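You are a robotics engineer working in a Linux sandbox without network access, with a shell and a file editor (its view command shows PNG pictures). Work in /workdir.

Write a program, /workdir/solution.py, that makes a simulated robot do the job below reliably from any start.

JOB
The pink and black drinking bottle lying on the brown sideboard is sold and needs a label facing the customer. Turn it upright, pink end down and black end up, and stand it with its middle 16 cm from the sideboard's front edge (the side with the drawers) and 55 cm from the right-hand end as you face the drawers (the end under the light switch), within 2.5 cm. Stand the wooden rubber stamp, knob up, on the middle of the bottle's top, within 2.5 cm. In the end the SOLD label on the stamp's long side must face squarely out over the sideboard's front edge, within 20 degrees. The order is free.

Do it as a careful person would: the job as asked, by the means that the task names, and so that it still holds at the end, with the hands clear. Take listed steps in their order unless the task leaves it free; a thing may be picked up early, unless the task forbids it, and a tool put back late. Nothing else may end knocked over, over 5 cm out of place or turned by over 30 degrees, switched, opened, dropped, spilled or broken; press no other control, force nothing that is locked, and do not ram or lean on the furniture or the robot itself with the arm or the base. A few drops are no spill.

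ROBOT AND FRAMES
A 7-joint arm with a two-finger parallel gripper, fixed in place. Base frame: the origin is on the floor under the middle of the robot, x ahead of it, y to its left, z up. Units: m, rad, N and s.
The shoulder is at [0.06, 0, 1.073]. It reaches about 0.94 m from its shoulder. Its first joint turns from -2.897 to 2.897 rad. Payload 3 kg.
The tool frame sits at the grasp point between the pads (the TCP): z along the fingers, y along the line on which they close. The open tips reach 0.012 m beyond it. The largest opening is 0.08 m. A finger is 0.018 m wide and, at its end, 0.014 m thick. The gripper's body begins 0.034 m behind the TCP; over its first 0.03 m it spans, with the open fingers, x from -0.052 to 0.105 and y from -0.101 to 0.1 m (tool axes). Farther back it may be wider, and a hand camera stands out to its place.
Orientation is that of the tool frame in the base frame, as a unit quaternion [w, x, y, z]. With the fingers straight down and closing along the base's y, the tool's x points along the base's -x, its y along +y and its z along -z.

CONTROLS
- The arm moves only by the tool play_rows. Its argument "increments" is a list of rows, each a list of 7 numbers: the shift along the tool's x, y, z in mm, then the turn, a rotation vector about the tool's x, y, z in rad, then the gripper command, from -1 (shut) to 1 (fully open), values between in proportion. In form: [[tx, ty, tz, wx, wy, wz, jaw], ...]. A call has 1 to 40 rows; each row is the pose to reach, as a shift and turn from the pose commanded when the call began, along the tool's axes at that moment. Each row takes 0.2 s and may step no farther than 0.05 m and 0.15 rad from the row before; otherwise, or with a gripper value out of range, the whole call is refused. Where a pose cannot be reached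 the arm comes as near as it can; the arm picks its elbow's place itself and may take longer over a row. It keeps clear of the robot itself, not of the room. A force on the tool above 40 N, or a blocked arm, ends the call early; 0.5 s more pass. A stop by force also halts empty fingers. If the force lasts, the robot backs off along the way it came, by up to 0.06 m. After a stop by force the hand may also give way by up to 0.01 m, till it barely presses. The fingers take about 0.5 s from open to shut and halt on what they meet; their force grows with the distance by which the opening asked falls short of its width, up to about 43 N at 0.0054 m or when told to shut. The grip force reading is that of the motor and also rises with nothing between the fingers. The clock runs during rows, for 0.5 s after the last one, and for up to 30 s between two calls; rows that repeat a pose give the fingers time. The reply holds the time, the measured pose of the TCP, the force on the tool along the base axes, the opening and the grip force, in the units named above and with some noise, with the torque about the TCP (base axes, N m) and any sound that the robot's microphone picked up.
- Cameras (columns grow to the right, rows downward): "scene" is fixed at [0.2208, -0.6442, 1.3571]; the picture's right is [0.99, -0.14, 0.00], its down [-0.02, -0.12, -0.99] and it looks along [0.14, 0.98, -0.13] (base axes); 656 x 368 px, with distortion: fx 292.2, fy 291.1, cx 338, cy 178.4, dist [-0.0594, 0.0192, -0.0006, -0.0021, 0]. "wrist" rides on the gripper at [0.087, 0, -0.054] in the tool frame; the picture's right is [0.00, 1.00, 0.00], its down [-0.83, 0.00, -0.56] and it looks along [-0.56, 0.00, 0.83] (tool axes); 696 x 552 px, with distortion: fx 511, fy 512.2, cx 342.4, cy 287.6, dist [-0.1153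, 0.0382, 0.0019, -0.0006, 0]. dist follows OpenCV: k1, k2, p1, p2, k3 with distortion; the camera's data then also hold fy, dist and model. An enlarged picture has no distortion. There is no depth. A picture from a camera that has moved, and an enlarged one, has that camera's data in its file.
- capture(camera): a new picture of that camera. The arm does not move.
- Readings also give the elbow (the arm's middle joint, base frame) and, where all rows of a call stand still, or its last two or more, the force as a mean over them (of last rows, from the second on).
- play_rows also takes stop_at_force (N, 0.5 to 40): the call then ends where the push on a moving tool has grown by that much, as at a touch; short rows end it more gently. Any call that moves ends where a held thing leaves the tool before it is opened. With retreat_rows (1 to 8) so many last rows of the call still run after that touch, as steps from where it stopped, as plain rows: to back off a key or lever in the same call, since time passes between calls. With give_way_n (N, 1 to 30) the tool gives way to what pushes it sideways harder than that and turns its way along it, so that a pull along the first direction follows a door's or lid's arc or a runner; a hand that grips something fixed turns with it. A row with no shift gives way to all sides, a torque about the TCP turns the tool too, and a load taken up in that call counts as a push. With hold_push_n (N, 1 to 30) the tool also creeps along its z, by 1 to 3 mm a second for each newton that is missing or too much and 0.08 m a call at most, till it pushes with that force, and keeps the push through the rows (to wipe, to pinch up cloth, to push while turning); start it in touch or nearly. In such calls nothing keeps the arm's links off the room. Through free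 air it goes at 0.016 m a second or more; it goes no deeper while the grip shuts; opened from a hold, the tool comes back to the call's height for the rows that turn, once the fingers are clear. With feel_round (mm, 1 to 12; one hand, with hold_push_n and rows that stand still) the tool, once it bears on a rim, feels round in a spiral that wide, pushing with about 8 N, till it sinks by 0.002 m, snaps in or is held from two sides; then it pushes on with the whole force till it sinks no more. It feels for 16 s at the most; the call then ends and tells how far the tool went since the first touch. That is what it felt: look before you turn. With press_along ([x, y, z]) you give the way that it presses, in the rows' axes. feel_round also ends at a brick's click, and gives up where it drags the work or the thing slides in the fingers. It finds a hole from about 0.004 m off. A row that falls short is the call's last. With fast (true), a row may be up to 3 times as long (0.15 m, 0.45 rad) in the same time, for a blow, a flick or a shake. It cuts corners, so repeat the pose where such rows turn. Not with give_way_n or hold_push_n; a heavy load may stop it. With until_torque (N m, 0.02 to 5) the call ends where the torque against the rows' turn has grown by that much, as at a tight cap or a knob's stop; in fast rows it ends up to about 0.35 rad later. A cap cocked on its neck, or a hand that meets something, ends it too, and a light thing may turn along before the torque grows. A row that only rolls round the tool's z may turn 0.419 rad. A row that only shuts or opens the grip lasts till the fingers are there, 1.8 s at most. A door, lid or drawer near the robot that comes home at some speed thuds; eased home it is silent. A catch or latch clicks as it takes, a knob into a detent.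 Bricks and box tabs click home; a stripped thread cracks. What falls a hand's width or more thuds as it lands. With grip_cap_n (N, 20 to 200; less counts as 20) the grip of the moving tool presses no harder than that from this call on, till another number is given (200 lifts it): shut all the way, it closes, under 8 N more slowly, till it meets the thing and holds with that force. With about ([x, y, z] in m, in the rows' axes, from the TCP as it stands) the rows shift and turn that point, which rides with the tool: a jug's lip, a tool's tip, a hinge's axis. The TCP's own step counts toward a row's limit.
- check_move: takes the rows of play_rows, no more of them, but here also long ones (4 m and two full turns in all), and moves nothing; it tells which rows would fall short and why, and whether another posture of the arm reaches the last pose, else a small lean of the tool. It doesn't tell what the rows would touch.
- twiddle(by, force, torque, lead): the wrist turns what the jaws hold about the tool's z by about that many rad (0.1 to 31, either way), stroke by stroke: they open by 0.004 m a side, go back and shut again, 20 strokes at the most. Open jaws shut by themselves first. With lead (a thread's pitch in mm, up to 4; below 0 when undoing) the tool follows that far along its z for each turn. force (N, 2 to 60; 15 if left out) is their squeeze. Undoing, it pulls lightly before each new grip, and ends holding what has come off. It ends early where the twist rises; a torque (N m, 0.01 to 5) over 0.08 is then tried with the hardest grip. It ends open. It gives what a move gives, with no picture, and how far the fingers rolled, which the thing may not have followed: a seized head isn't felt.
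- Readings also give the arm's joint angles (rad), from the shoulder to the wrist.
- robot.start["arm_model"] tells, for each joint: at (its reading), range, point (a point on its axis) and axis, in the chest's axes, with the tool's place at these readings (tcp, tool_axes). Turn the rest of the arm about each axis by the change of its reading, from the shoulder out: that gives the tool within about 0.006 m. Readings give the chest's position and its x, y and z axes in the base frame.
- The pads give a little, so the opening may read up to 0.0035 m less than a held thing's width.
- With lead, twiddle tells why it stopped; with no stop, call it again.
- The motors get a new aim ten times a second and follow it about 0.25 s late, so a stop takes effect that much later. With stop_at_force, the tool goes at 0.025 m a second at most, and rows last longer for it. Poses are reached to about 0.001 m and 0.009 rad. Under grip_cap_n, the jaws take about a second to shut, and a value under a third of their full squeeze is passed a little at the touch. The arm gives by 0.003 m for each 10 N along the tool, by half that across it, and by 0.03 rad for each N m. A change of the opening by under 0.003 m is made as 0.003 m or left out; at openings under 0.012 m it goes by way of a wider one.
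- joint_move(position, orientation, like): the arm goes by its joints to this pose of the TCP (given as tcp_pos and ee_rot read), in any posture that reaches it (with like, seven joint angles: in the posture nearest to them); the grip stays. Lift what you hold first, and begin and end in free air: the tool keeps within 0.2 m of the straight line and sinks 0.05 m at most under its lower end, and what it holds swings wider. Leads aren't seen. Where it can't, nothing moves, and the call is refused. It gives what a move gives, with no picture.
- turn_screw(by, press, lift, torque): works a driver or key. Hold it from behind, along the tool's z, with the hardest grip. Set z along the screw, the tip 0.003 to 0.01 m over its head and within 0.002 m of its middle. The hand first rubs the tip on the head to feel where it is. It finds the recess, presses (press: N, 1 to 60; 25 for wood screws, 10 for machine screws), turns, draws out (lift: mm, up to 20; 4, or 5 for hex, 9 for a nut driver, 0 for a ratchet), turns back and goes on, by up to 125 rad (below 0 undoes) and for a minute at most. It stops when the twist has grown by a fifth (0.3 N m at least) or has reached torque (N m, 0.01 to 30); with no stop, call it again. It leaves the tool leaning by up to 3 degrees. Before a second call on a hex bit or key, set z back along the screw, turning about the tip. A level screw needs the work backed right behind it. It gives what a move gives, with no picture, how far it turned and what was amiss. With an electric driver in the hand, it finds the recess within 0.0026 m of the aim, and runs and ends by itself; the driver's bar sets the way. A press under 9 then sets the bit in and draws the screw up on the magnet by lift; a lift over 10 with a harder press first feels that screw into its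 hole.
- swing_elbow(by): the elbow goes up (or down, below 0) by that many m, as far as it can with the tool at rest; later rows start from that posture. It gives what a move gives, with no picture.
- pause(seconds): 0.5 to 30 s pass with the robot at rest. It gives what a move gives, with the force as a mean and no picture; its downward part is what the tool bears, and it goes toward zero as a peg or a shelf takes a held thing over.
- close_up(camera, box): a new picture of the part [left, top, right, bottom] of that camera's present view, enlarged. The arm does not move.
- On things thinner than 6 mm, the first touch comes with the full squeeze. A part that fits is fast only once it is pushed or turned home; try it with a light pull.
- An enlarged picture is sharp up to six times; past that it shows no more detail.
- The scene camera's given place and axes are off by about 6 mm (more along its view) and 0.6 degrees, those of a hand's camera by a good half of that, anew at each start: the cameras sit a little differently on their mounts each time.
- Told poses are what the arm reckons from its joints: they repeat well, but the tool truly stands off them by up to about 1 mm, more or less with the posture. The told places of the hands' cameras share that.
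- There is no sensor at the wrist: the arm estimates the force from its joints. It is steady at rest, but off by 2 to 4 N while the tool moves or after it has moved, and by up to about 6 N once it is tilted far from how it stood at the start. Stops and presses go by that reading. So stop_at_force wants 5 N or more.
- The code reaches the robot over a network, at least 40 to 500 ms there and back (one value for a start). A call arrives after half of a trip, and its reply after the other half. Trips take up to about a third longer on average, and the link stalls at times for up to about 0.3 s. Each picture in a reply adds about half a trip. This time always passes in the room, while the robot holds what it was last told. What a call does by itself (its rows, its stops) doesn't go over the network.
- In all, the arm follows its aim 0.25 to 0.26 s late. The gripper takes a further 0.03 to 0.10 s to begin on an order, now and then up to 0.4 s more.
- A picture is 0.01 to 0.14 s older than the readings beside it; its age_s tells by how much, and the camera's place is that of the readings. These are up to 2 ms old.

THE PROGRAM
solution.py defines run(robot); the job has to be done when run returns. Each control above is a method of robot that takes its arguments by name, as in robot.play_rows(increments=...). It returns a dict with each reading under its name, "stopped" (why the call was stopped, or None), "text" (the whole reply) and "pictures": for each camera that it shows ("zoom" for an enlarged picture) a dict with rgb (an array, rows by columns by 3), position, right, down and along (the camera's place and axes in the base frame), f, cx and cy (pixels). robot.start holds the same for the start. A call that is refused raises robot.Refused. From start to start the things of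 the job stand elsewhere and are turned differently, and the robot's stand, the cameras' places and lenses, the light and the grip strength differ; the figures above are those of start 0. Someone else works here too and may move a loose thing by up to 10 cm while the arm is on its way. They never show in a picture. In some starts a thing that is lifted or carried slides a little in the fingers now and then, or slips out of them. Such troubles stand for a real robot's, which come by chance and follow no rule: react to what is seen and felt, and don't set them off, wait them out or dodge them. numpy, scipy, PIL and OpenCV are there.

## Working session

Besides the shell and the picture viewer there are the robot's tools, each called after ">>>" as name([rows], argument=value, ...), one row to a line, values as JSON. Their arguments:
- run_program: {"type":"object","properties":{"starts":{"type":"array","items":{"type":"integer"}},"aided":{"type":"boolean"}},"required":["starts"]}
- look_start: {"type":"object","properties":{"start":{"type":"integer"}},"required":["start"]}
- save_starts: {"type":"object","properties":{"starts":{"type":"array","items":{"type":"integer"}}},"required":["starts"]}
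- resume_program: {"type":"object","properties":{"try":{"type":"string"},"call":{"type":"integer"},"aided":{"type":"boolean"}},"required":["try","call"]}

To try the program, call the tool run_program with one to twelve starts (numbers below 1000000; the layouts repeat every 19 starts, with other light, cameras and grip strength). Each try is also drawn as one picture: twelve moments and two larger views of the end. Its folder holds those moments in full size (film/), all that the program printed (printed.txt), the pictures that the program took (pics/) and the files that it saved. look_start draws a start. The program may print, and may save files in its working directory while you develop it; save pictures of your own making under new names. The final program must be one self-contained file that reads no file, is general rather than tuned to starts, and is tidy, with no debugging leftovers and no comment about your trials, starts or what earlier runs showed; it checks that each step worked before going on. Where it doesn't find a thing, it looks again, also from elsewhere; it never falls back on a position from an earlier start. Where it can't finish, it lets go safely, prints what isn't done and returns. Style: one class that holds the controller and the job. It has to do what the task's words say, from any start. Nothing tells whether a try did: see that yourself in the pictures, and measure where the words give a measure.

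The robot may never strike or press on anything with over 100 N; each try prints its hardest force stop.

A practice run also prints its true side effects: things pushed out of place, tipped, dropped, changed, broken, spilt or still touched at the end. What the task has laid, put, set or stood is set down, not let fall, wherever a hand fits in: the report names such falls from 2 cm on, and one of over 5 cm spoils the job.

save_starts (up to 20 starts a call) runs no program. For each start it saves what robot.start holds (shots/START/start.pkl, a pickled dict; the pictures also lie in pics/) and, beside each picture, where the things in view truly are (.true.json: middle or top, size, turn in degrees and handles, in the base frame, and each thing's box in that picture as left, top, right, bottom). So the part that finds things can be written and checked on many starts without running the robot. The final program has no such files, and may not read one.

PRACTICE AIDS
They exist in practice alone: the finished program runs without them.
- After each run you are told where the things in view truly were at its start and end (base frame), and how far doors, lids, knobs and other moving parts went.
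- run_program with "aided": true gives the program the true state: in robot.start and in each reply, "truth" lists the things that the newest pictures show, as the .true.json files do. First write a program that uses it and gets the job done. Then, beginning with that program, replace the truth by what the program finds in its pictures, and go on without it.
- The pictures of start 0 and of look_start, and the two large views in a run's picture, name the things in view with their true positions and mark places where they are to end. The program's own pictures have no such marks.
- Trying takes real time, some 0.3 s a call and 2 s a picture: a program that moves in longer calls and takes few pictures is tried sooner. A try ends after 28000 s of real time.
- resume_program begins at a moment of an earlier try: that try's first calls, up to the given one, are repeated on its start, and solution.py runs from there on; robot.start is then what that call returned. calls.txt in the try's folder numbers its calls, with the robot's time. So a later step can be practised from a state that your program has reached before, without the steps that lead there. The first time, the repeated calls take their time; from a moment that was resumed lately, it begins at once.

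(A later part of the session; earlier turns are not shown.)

View /workdir/tmp/a.png

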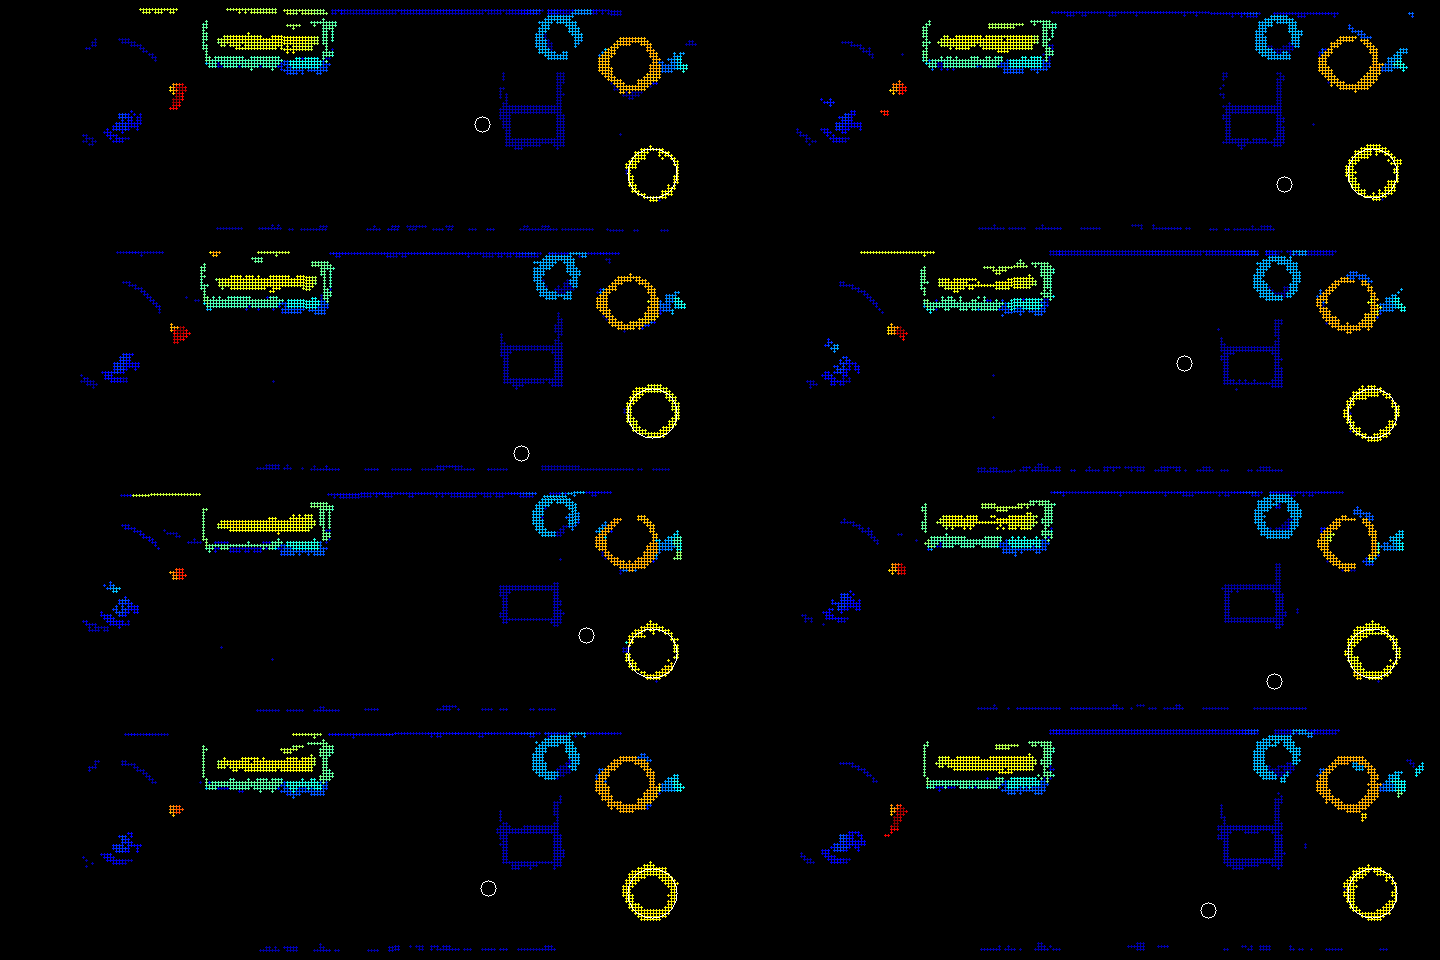

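```bash
cd /workdir; ls; wc dev.py; sed -n 1,420p dev.py
```

```text
dev.py
pics
runs
shots
solution.py
start0
tmp
  977  5647 49386 dev.py
"""Stand the pink and black bottle on the sideboard and set the SOLD stamp on top of it.

The hand camera measures the sideboard, maps what stands on it and fits shape models to the
bottle and the stamp. One pick-and-place routine moves either of them, and both are looked at
again after every move. Poses are 4 x 4 matrices in the base frame; units are m, rad and N.
"""
from itertools import combinations, product
from types import SimpleNamespace

import cv2
import numpy as np
from numpy.linalg import inv, norm
from scipy import ndimage
from scipy.optimize import least_squares, minimize
from scipy.spatial.transform import Rotation

X, Y, Z = np.eye(3)
DEG = np.pi / 180


def frame(position=(0, 0, 0), turn=(0, 0, 0)):
    """The pose with this position and rotation vector."""
    pose = np.eye(4)
    pose[:3, :3] = cv2.Rodrigues(np.array(turn, float))[0]
    pose[:3, 3] = position
    return pose


def apply(pose, points):
    return np.asarray(points) @ pose[:3, :3].T + pose[:3, 3]


def turn_of(pose):
    return Rotation.from_matrix(pose[:3, :3]).as_rotvec()


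def angle(a, b):
    return np.arctan2(norm(np.cross(a, b)), np.dot(a, b))


def bearing(vector):
    return np.arctan2(vector[1], vector[0])


def heading(azimuth):
    return np.array([np.cos(azimuth), np.sin(azimuth), 0.0])


def raised(pose, height):
    return frame(height * Z) @ pose


def backed(tool, distance):
    return tool @ frame(-distance * Z)


def lathe(*profile):
    """Rings of points round the z axis, from (height, radius) pairs."""
    return np.array([height * Z + radius * heading(azimuth)
                     for height, radius in profile for azimuth in np.arange(0, 360, 15) * DEG])


def corners(low, high):
    return np.array(list(product(*zip(low, high))), float)


# The job.
FROM_FRONT, FROM_RIGHT = 0.16, 0.55
PLACE_TOLERANCE, FACING_TOLERANCE, TILT_TOLERANCE = 0.016, 12 * DEG, 12 * DEG
MOST_MOVES = 12

# The robot. A box is (low corner, high corner, radius by which it is rounded outward).
SHOULDER = np.array([0.06, 0.0, 1.073])
WRIST_BACK, WRIST_OFFSET, ARM_REACH = 0.21, 0.088, 0.715
TWIST_MIDDLE, TWIST_RANGE = 45 * DEG, 164 * DEG
FINGERS_DOWN = np.diag([-1.0, 1.0, -1.0, 1.0])
LENS, LENS_PITCH = np.array([0.087, 0.0, -0.054]), 34 * DEG
FULL_OPENING, PALM = 0.08, 0.034
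HAND_BOXES = [
    ((-0.014, -0.094, -0.102), (0.014, 0.094, -0.044), 0.010),    # body
    ((-0.047, -0.020, -0.078), (-0.020, 0.020, -0.044), 0.005),   # block on the body's back
    ((0.030, -0.008, -0.088), (0.106, 0.008, -0.052), 0.007),     # camera and its stalk
    ((-0.020, -0.070, -0.150), (0.020, 0.020, -0.120), 0.025),    # last link
    ((-0.070, -0.070, -0.230), (0.070, 0.070, -0.215), 0.060),    # wrist, on whichever side
]
APPROACH, HOVER = 0.07, 0.03
TOUCH_FORCE = 7.0

# The things. z runs from the end that goes down; the stamp's label faces +y.
# parts: convex pieces with their colour, stacked along z.
# rests: turns from upright to each way of lying. holds: (height, angle to the axis, cost).
PINK, BLACK, WOOD, PAPER = 1, 2, 3, 4
BOTTLE = SimpleNamespace(
    name="bottle", colour=PINK, height=0.15, colour_height=0.04, label=None,
    parts=[(PINK, lathe((0.0, 0.023), (0.008, 0.0325), (0.021, 0.0358), (0.075, 0.0358))),
           (BLACK, lathe((0.075, 0.034), (0.142, 0.0355), (0.15, 0.030)))],
    boxes=[((-0.016, -0.016, 0.020), (0.016, 0.016, 0.130), 0.020)],
    rests=[0 * X, 90 * DEG * X, 180 * DEG * X],
    holds=[(0.124, 45, 0.0), (0.124, 35, 0.3), (0.124, 55, 0.3), (0.124, 0, 0.0),
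           (0.075, 90, 0.5), (0.033, 135, 1.0)],
    opening=0.08, held_width=(0.060, 0.076))
STAMP = SimpleNamespace(
    name="stamp", colour=WOOD, height=0.078, colour_height=0.035,
    label=corners((-0.025, 0.015, 0.0055), (0.025, 0.015, 0.0165)),
    parts=[(WOOD, corners((-0.0305, -0.015, 0.003), (0.0305, 0.015, 0.019))),
           (WOOD, lathe((0.019, 0.0088), (0.036, 0.0072))),
           (WOOD, lathe((0.036, 0.0072), (0.057, 0.0155), (0.069, 0.0152), (0.078, 0.007)))],
    boxes=[((-0.031, -0.016, 0.0), (0.031, 0.016, 0.020), 0.0),
           ((0.0, 0.0, 0.020), (0.0, 0.0, 0.063), 0.0155)],
    rests=[0 * X, 90 * DEG * X, -90 * DEG * X, 104 * DEG * Y, -104 * DEG * Y],
    holds=[(0.052, 0, 0.0), (0.052, 10, 0.15), (0.052, 20, 0.4), (0.052, 30, 0.8),
           (0.052, 45, 1.2), (0.052, 60, 1.4), (0.054, 90, 1.6), (0.058, 110, 2.5)],
    opening=0.056, held_width=(0.010, 0.036))


class BottleJob:
    """Drives the arm, finds the things and does the job."""

    def __init__(self, robot):
        self.robot = robot
        self.reading = robot.start
        self.opening = FULL_OPENING
        self.mount = np.eye(4)            # the hand camera's true pose in its told one
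        self.brown = (0.27, -0.02, 4.1)   # the top's redness, yellowness and lightness
        self.board = None                 # front right corner of the top; x right, y to the back
        self.depth = None                 # of the top, from its front edge to the wall
        self.clutter = np.zeros((0, 3))   # points on whatever else stands on the top
        self.where = {}                   # each thing's pose, by name
        self.held = None                  # (thing, the tool's pose in its frame)
        self.taken_from = None            # the pose at which the held thing stood

    # ------------------------------------------------------------------ the job

    def run(self):
        try:
            self.survey()
            self.work()
        except (RuntimeError, self.robot.Refused) as trouble:
            self.let_go()
            print(f"Not done: {'; '.join(self.faults()) or 'the last check'} ({trouble}).")
        self.withdraw()

    def work(self):
        for _ in range(MOST_MOVES):
            if not self.bottle_stands():
                self.stand_bottle()
            elif not self.stamp_stands():
                self.set_stamp()
            else:
                return
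            self.inspect(BOTTLE)
            self.inspect(STAMP)
        if self.faults():
            raise RuntimeError("too many attempts")

    def goal(self):
        return self.board @ frame((-FROM_RIGHT, FROM_FRONT, 0))

    def facing_front(self, position):
        """The upright stamp's pose at this position, with its label to the front edge."""
        return frame(position, (bearing(self.board[:3, 0]) + np.pi) * Z)

    def upright(self, thing):
        return angle(self.where[thing.name][:3, 2], Z) < TILT_TOLERANCE

    def bottle_top(self):
        return self.middle(BOTTLE) + BOTTLE.height / 2 * Z

    def bottle_stands(self):
        return (self.upright(BOTTLE)
                and norm((self.middle(BOTTLE) - self.goal()[:3, 3])[:2]) < PLACE_TOLERANCE)

    def stamp_stands(self):
        pose = self.where[STAMP.name]
        return (self.upright(BOTTLE) and self.upright(STAMP)
                and norm(pose[:3, 3] - self.bottle_top()) < PLACE_TOLERANCE
                and angle(pose[:3, 1], -self.board[:3, 1]) < FACING_TOLERANCE)

    def faults(self):
        faults = []
        if BOTTLE.name not in self.where or not self.bottle_stands():
            faults.append("the bottle does not stand at its place")
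        if len(self.where) < 2 or not self.stamp_stands():
            faults.append("the stamp does not stand on the bottle with its label to the front")
        return faults

    def stand_bottle(self):
        """One move toward having the bottle upright at its place."""
        stamp = self.outline(STAMP)
        in_the_way = norm((stamp - self.goal()[:3, 3])[:, :2], axis=1).min() < 0.05
        on_top = self.upright(BOTTLE) and norm(stamp - self.bottle_top(), axis=1).min() < 0.04
        if in_the_way or on_top:
            self.rearrange(STAMP)
            return
        targets = [(self.goal() @ frame(turn=yaw * DEG * Z), 0.0) for yaw in range(0, 360, 15)]
        if not self.transfer(BOTTLE, targets):
            self.rearrange(BOTTLE)

    def set_stamp(self):
        """One move toward having the stamp on the bottle."""
        targets = [(self.facing_front(self.bottle_top()), 0.0)]
        if not (self.upright(STAMP) and self.transfer(STAMP, targets)):
            self.rearrange(STAMP)

    def rearrange(self, thing):
        """Put a thing on a free spot, turned so that it is easier to take from there."""
        standing, lying = [], []
        for spot, yaw in product(self.free_spots(thing), np.arange(-180, 180, 20) * DEG):
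            standing.append((self.facing_front(spot) @ frame(turn=yaw * Z), 0.3 * abs(yaw)))
            if not self.upright(thing) or thing is BOTTLE:
                pose = self.laid_down(thing, spot, bearing(SHOULDER - spot) + yaw)
                lying.append((pose, 1.5 * abs(yaw)))
        if not (self.transfer(thing, standing) or self.transfer(thing, lying)):
            raise RuntimeError(f"there is no safe way to move the {thing.name}")

    def laid_down(self, thing, spot, azimuth):
        """The thing lying on a spot, on the side it lies on now, its top end toward azimuth."""
        pose = self.where[thing.name].copy()
        if abs(pose[2, 2]) > 0.7:
            pose = frame(turn=thing.rests[1])
        pose = frame(turn=(azimuth - bearing(pose[:3, 2])) * Z) @ pose
        pose[:3, 3] = spot - thing.height / 2 * pose[:3, 2]
        return self.settled(thing, pose, spot[2])

    def free_spots(self, thing):
        """A few places on the top with room around them, near the thing and the robot."""
        others = np.vstack([self.obstacles(thing), self.goal()[:3, 3]])
        spots = apply(self.goal(), list(product(np.arange(-0.3, 0.31, 0.05), (-0.03, 0.03), [0])))
        costs = [norm(spot - self.middle(thing))
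                 + 10 * max(0.0, 0.16 - norm((others - spot)[:, :2], axis=1).min())
                 for spot in spots]
        return spots[np.argsort(costs)[:2]]

    # ------------------------------------------------------------------ picking and placing

    def transfer(self, thing, targets):
        """Try to move a thing to one of the (pose, cost) targets; False if no plan exists."""
        plan = self.plan(thing, targets)
        if plan is None:
            return False
        if self.pick(thing, plan):
            self.carry(thing, plan)
        return True

    def pick(self, thing, plan):
        self.set_opening(thing.opening)
        if not self.move(plan.approach):
            return False
        if not self.still_there(thing):
            return False
        tool = self.where[thing.name] @ plan.grasp
        self.move([backed(tool, APPROACH)])
        self.move([tool], touch=TOUCH_FORCE + 1)
        if norm(self.tool()[:3, 3] - tool[:3, 3]) < 0.005 and self.still_there(thing):
            self.set_opening(0.0)
            self.held, self.taken_from = (thing, plan.grasp), self.where[thing.name]
            if self.holding():
                return True
        self.release(thing)
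        return False

    def carry(self, thing, plan):
        arrived = self.move(plan.carry, pace=0.6)
        if not self.holding():
            self.release(thing)
            return
        if not (arrived and self.set_down(plan.target)):
            self.let_go()

    def set_down(self, target):
        """Square the held thing up over its target, lower it till it touches and release it."""
        thing = self.held[0]
        picture = self.capture()
        self.measure_hold(picture)
        if target[2, 3] > self.board[2, 3] + BOTTLE.height / 2:
            if not self.still_there(BOTTLE, picture):
                return False
        tool = target @ self.held[1]
        if self.crowding(tool, thing) == np.inf or not self.move([raised(tool, HOVER)], pace=0.4):
            return False
        self.move([raised(tool, 0.012)], touch=TOUCH_FORCE)
        for force in (TOUCH_FORCE, TOUCH_FORCE + 3):
            free = self.move([raised(tool, -0.015)], touch=force, pace=0.5)
            if free or not self.holding() or self.tool()[2, 3] < tool[2, 3] + 0.008:
                break
        if free and self.holding():
            return False
        self.where[thing.name] = target
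        self.release(thing)
        return True

    def holding(self):
        low, high = self.held[0].held_width
        return low < self.reading["grip_width"] < high

    def release(self, thing):
        self.held = None
        self.set_opening(thing.opening)
        self.move([backed(self.tool(), 0.04)], touch=TOUCH_FORCE + 3)
        away = backed(self.tool(), APPROACH - 0.04)
        self.move([away if self.reachable([away]) else raised(self.tool(), 0.02)])

    def let_go(self):
        """Set whatever is held down where it was taken from, and open the hand."""
        if self.held is None:
            return
        thing, grasp = self.held
        if self.holding():
            self.move([raised(self.tool(), HOVER)], pace=0.6)
            home = self.taken_from @ grasp
            path = self.route(self.tool(), raised(home, HOVER), self.obstacles(thing), self.held)
            self.move(path or [], pace=0.6)
            drop = self.tool()[2, 3] - self.board[2, 3]
            self.move([raised(self.tool(), -drop)], touch=TOUCH_FORCE)
        self.release(thing)

    def withdraw(self):
        """Take the hand away from the things, toward the robot."""
        if self.board is not None:
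            self.travel(self.lookout(bearing(self.goal()[:3, 3] - SHOULDER), 0.2))

    # ------------------------------------------------------------------ planning

    def plan(self, thing, targets):
        """The cheapest grasp and target that are clear of everything and within reach."""
        pose, options = self.where[thing.name], []
        for grasp, cost in self.grasps(thing):
            cost += self.strain(raised(pose @ grasp, HOVER))
            if cost < np.inf:
                cost += self.crowding(pose @ grasp, thing)
            if cost < np.inf:
                options += [(cost + extra + self.strain(raised(target @ grasp, 2 * HOVER)),
                             grasp, target) for target, extra in targets]
        options = sorted((o for o in options if o[0] < np.inf), key=lambda o: o[0])[:400]
        options = [(cost + self.crowding(target @ grasp, thing), grasp, target)
                   for cost, grasp, target in options]
        for _, grasp, target in sorted((o for o in options if o[0] < np.inf),
                                       key=lambda o: o[0])[:30]:
            pick, place = pose @ grasp, target @ grasp
            approach = self.route(self.tool(), backed(pick, APPROACH), self.obstacles())
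            carry = approach and self.route(raised(pick, HOVER), raised(place, HOVER),
                                            self.obstacles(thing), (thing, grasp))
            if not carry:
                continue
            carry = [raised(pick, HOVER)] + carry
            if self.reachable(approach + [pick] + carry + [place, backed(place, APPROACH)]):
                return SimpleNamespace(grasp=grasp, target=target, approach=approach, carry=carry)
        return None

    def grasps(self, thing):
        """(The tool's pose in the thing's frame, cost), as deep as the palm and the top allow."""
        pose = self.where[thing.name]
        surface = np.vstack([points for _, points in thing.parts])
        up = pose[2, :3]
        lying = abs(up[2]) < 0.7
        spins = (bearing(-up) + np.array([0, -15, 15]) * DEG if lying
                 else np.arange(0, 360, 15) * DEG)
        for (height, slant, cost), spin, roll in product(thing.holds, spins, (0, np.pi)):
            grasp = self.hand_pose(height * Z, spin, slant * DEG, roll)
            tool = pose @ grasp
            if tool[2, 2] > -0.5 or (slant == 0 and roll):
                continue
            points = apply(inv(grasp), surface)
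            palm_room = PALM + points[np.abs(points[:, 0]) < 0.024, 2].min(initial=0.0)
            tips = apply(tool, self.finger_corners(thing.opening))
            top_room = (tips[:, 2].min() - self.board[2, 3] - 0.003) / -tool[2, 2]
            depth = min(0.005, palm_room, top_room)
            if depth > -0.008:
                yield grasp @ frame(depth * Z), cost + 4 * abs(tool[2, 1])

    def strain(self, tool):
        """A cost that grows toward the ends of the arm's reach and of its last joint's travel."""
        wrist = tool[:3, 3] - WRIST_BACK * tool[:3, 2] - SHOULDER
        along = wrist @ tool[:3, 2]
        reach = np.hypot(along, np.sqrt(wrist @ wrist - along ** 2) - WRIST_OFFSET)
        twist = abs(self.coordinates(tool)[5] - bearing(tool[:3, 3] - SHOULDER) - TWIST_MIDDLE)
        if reach > ARM_REACH or twist > TWIST_RANGE:
            return np.inf
        return (2 * max(0.0, 1 - (ARM_REACH - reach) / 0.06) ** 2
                + 2 * max(0.0, 1 - (TWIST_RANGE - twist) / 0.7) ** 2 + 0.1 * twist)

    def crowding(self, tool, thing):
        """A cost for the hand's nearness to its surroundings when it has this thing."""
        points = self.obstacles(thing)
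        hand = np.minimum(self.gaps(tool, HAND_BOXES, points),
                          self.gaps(backed(tool, APPROACH / 2), HAND_BOXES, points))
        fingers = self.gaps(tool, self.finger_boxes(thing.opening), points, top=False)
        gaps = np.r_[hand, fingers]
        return np.inf if gaps.min() < 0.002 else 3 * np.sum(np.clip(1 - gaps / 0.035, 0, 1) ** 2)

    def gaps(self, pose, boxes, points, top=True):
        """Each box's distance from the nearest of the points, the wall and the sideboard's top."""
        local = apply(inv(pose), points[norm(points - pose[:3, 3], axis=1) < 0.33])
        on_board = inv(self.board) @ pose
        gaps = []
        for low, high, radius in boxes:
            outside = np.maximum(np.maximum(low - local, local - high), 0)
            box = apply(on_board, corners(low, high))
            gaps.append(min(np.sqrt(np.einsum("ij,ij->i", outside, outside).min(initial=1.0)),
                            self.depth - box[:, 1].max(),
                            box[:, 2].min() if top else 1.0) - radius)
        return np.array(gaps)

    def route(self, start, end, points, load=None):
        """The lowest clear way between two tool poses, as waypoints; None if there is none."""
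        def room(tool):
            gap = self.gaps(tool, HAND_BOXES + self.finger_boxes(FULL_OPENING), points).min()
            if load:
                gap = min(gap, self.gaps(tool @ inv(load[1]), load[0].boxes, points).min())
            return gap

        def allowed(tool):
            near_ends = [gap - 0.003 + 0.1 * norm(tool[:3, 3] - pose[:3, 3]) for pose, gap in ends]
            return room(tool) >= min(0.025, *near_ends)

        ends = [(start, room(start)), (end, room(end))]
        paths = [[end]]
        for height in max(start[2, 3], end[2, 3]) + np.array([0, 0.03, 0.06, 0.1, 0.15, 0.22]):
            paths.append([raised(start, height - start[2, 3]), raised(end, height - end[2, 3]), end])
        for path in paths:
```

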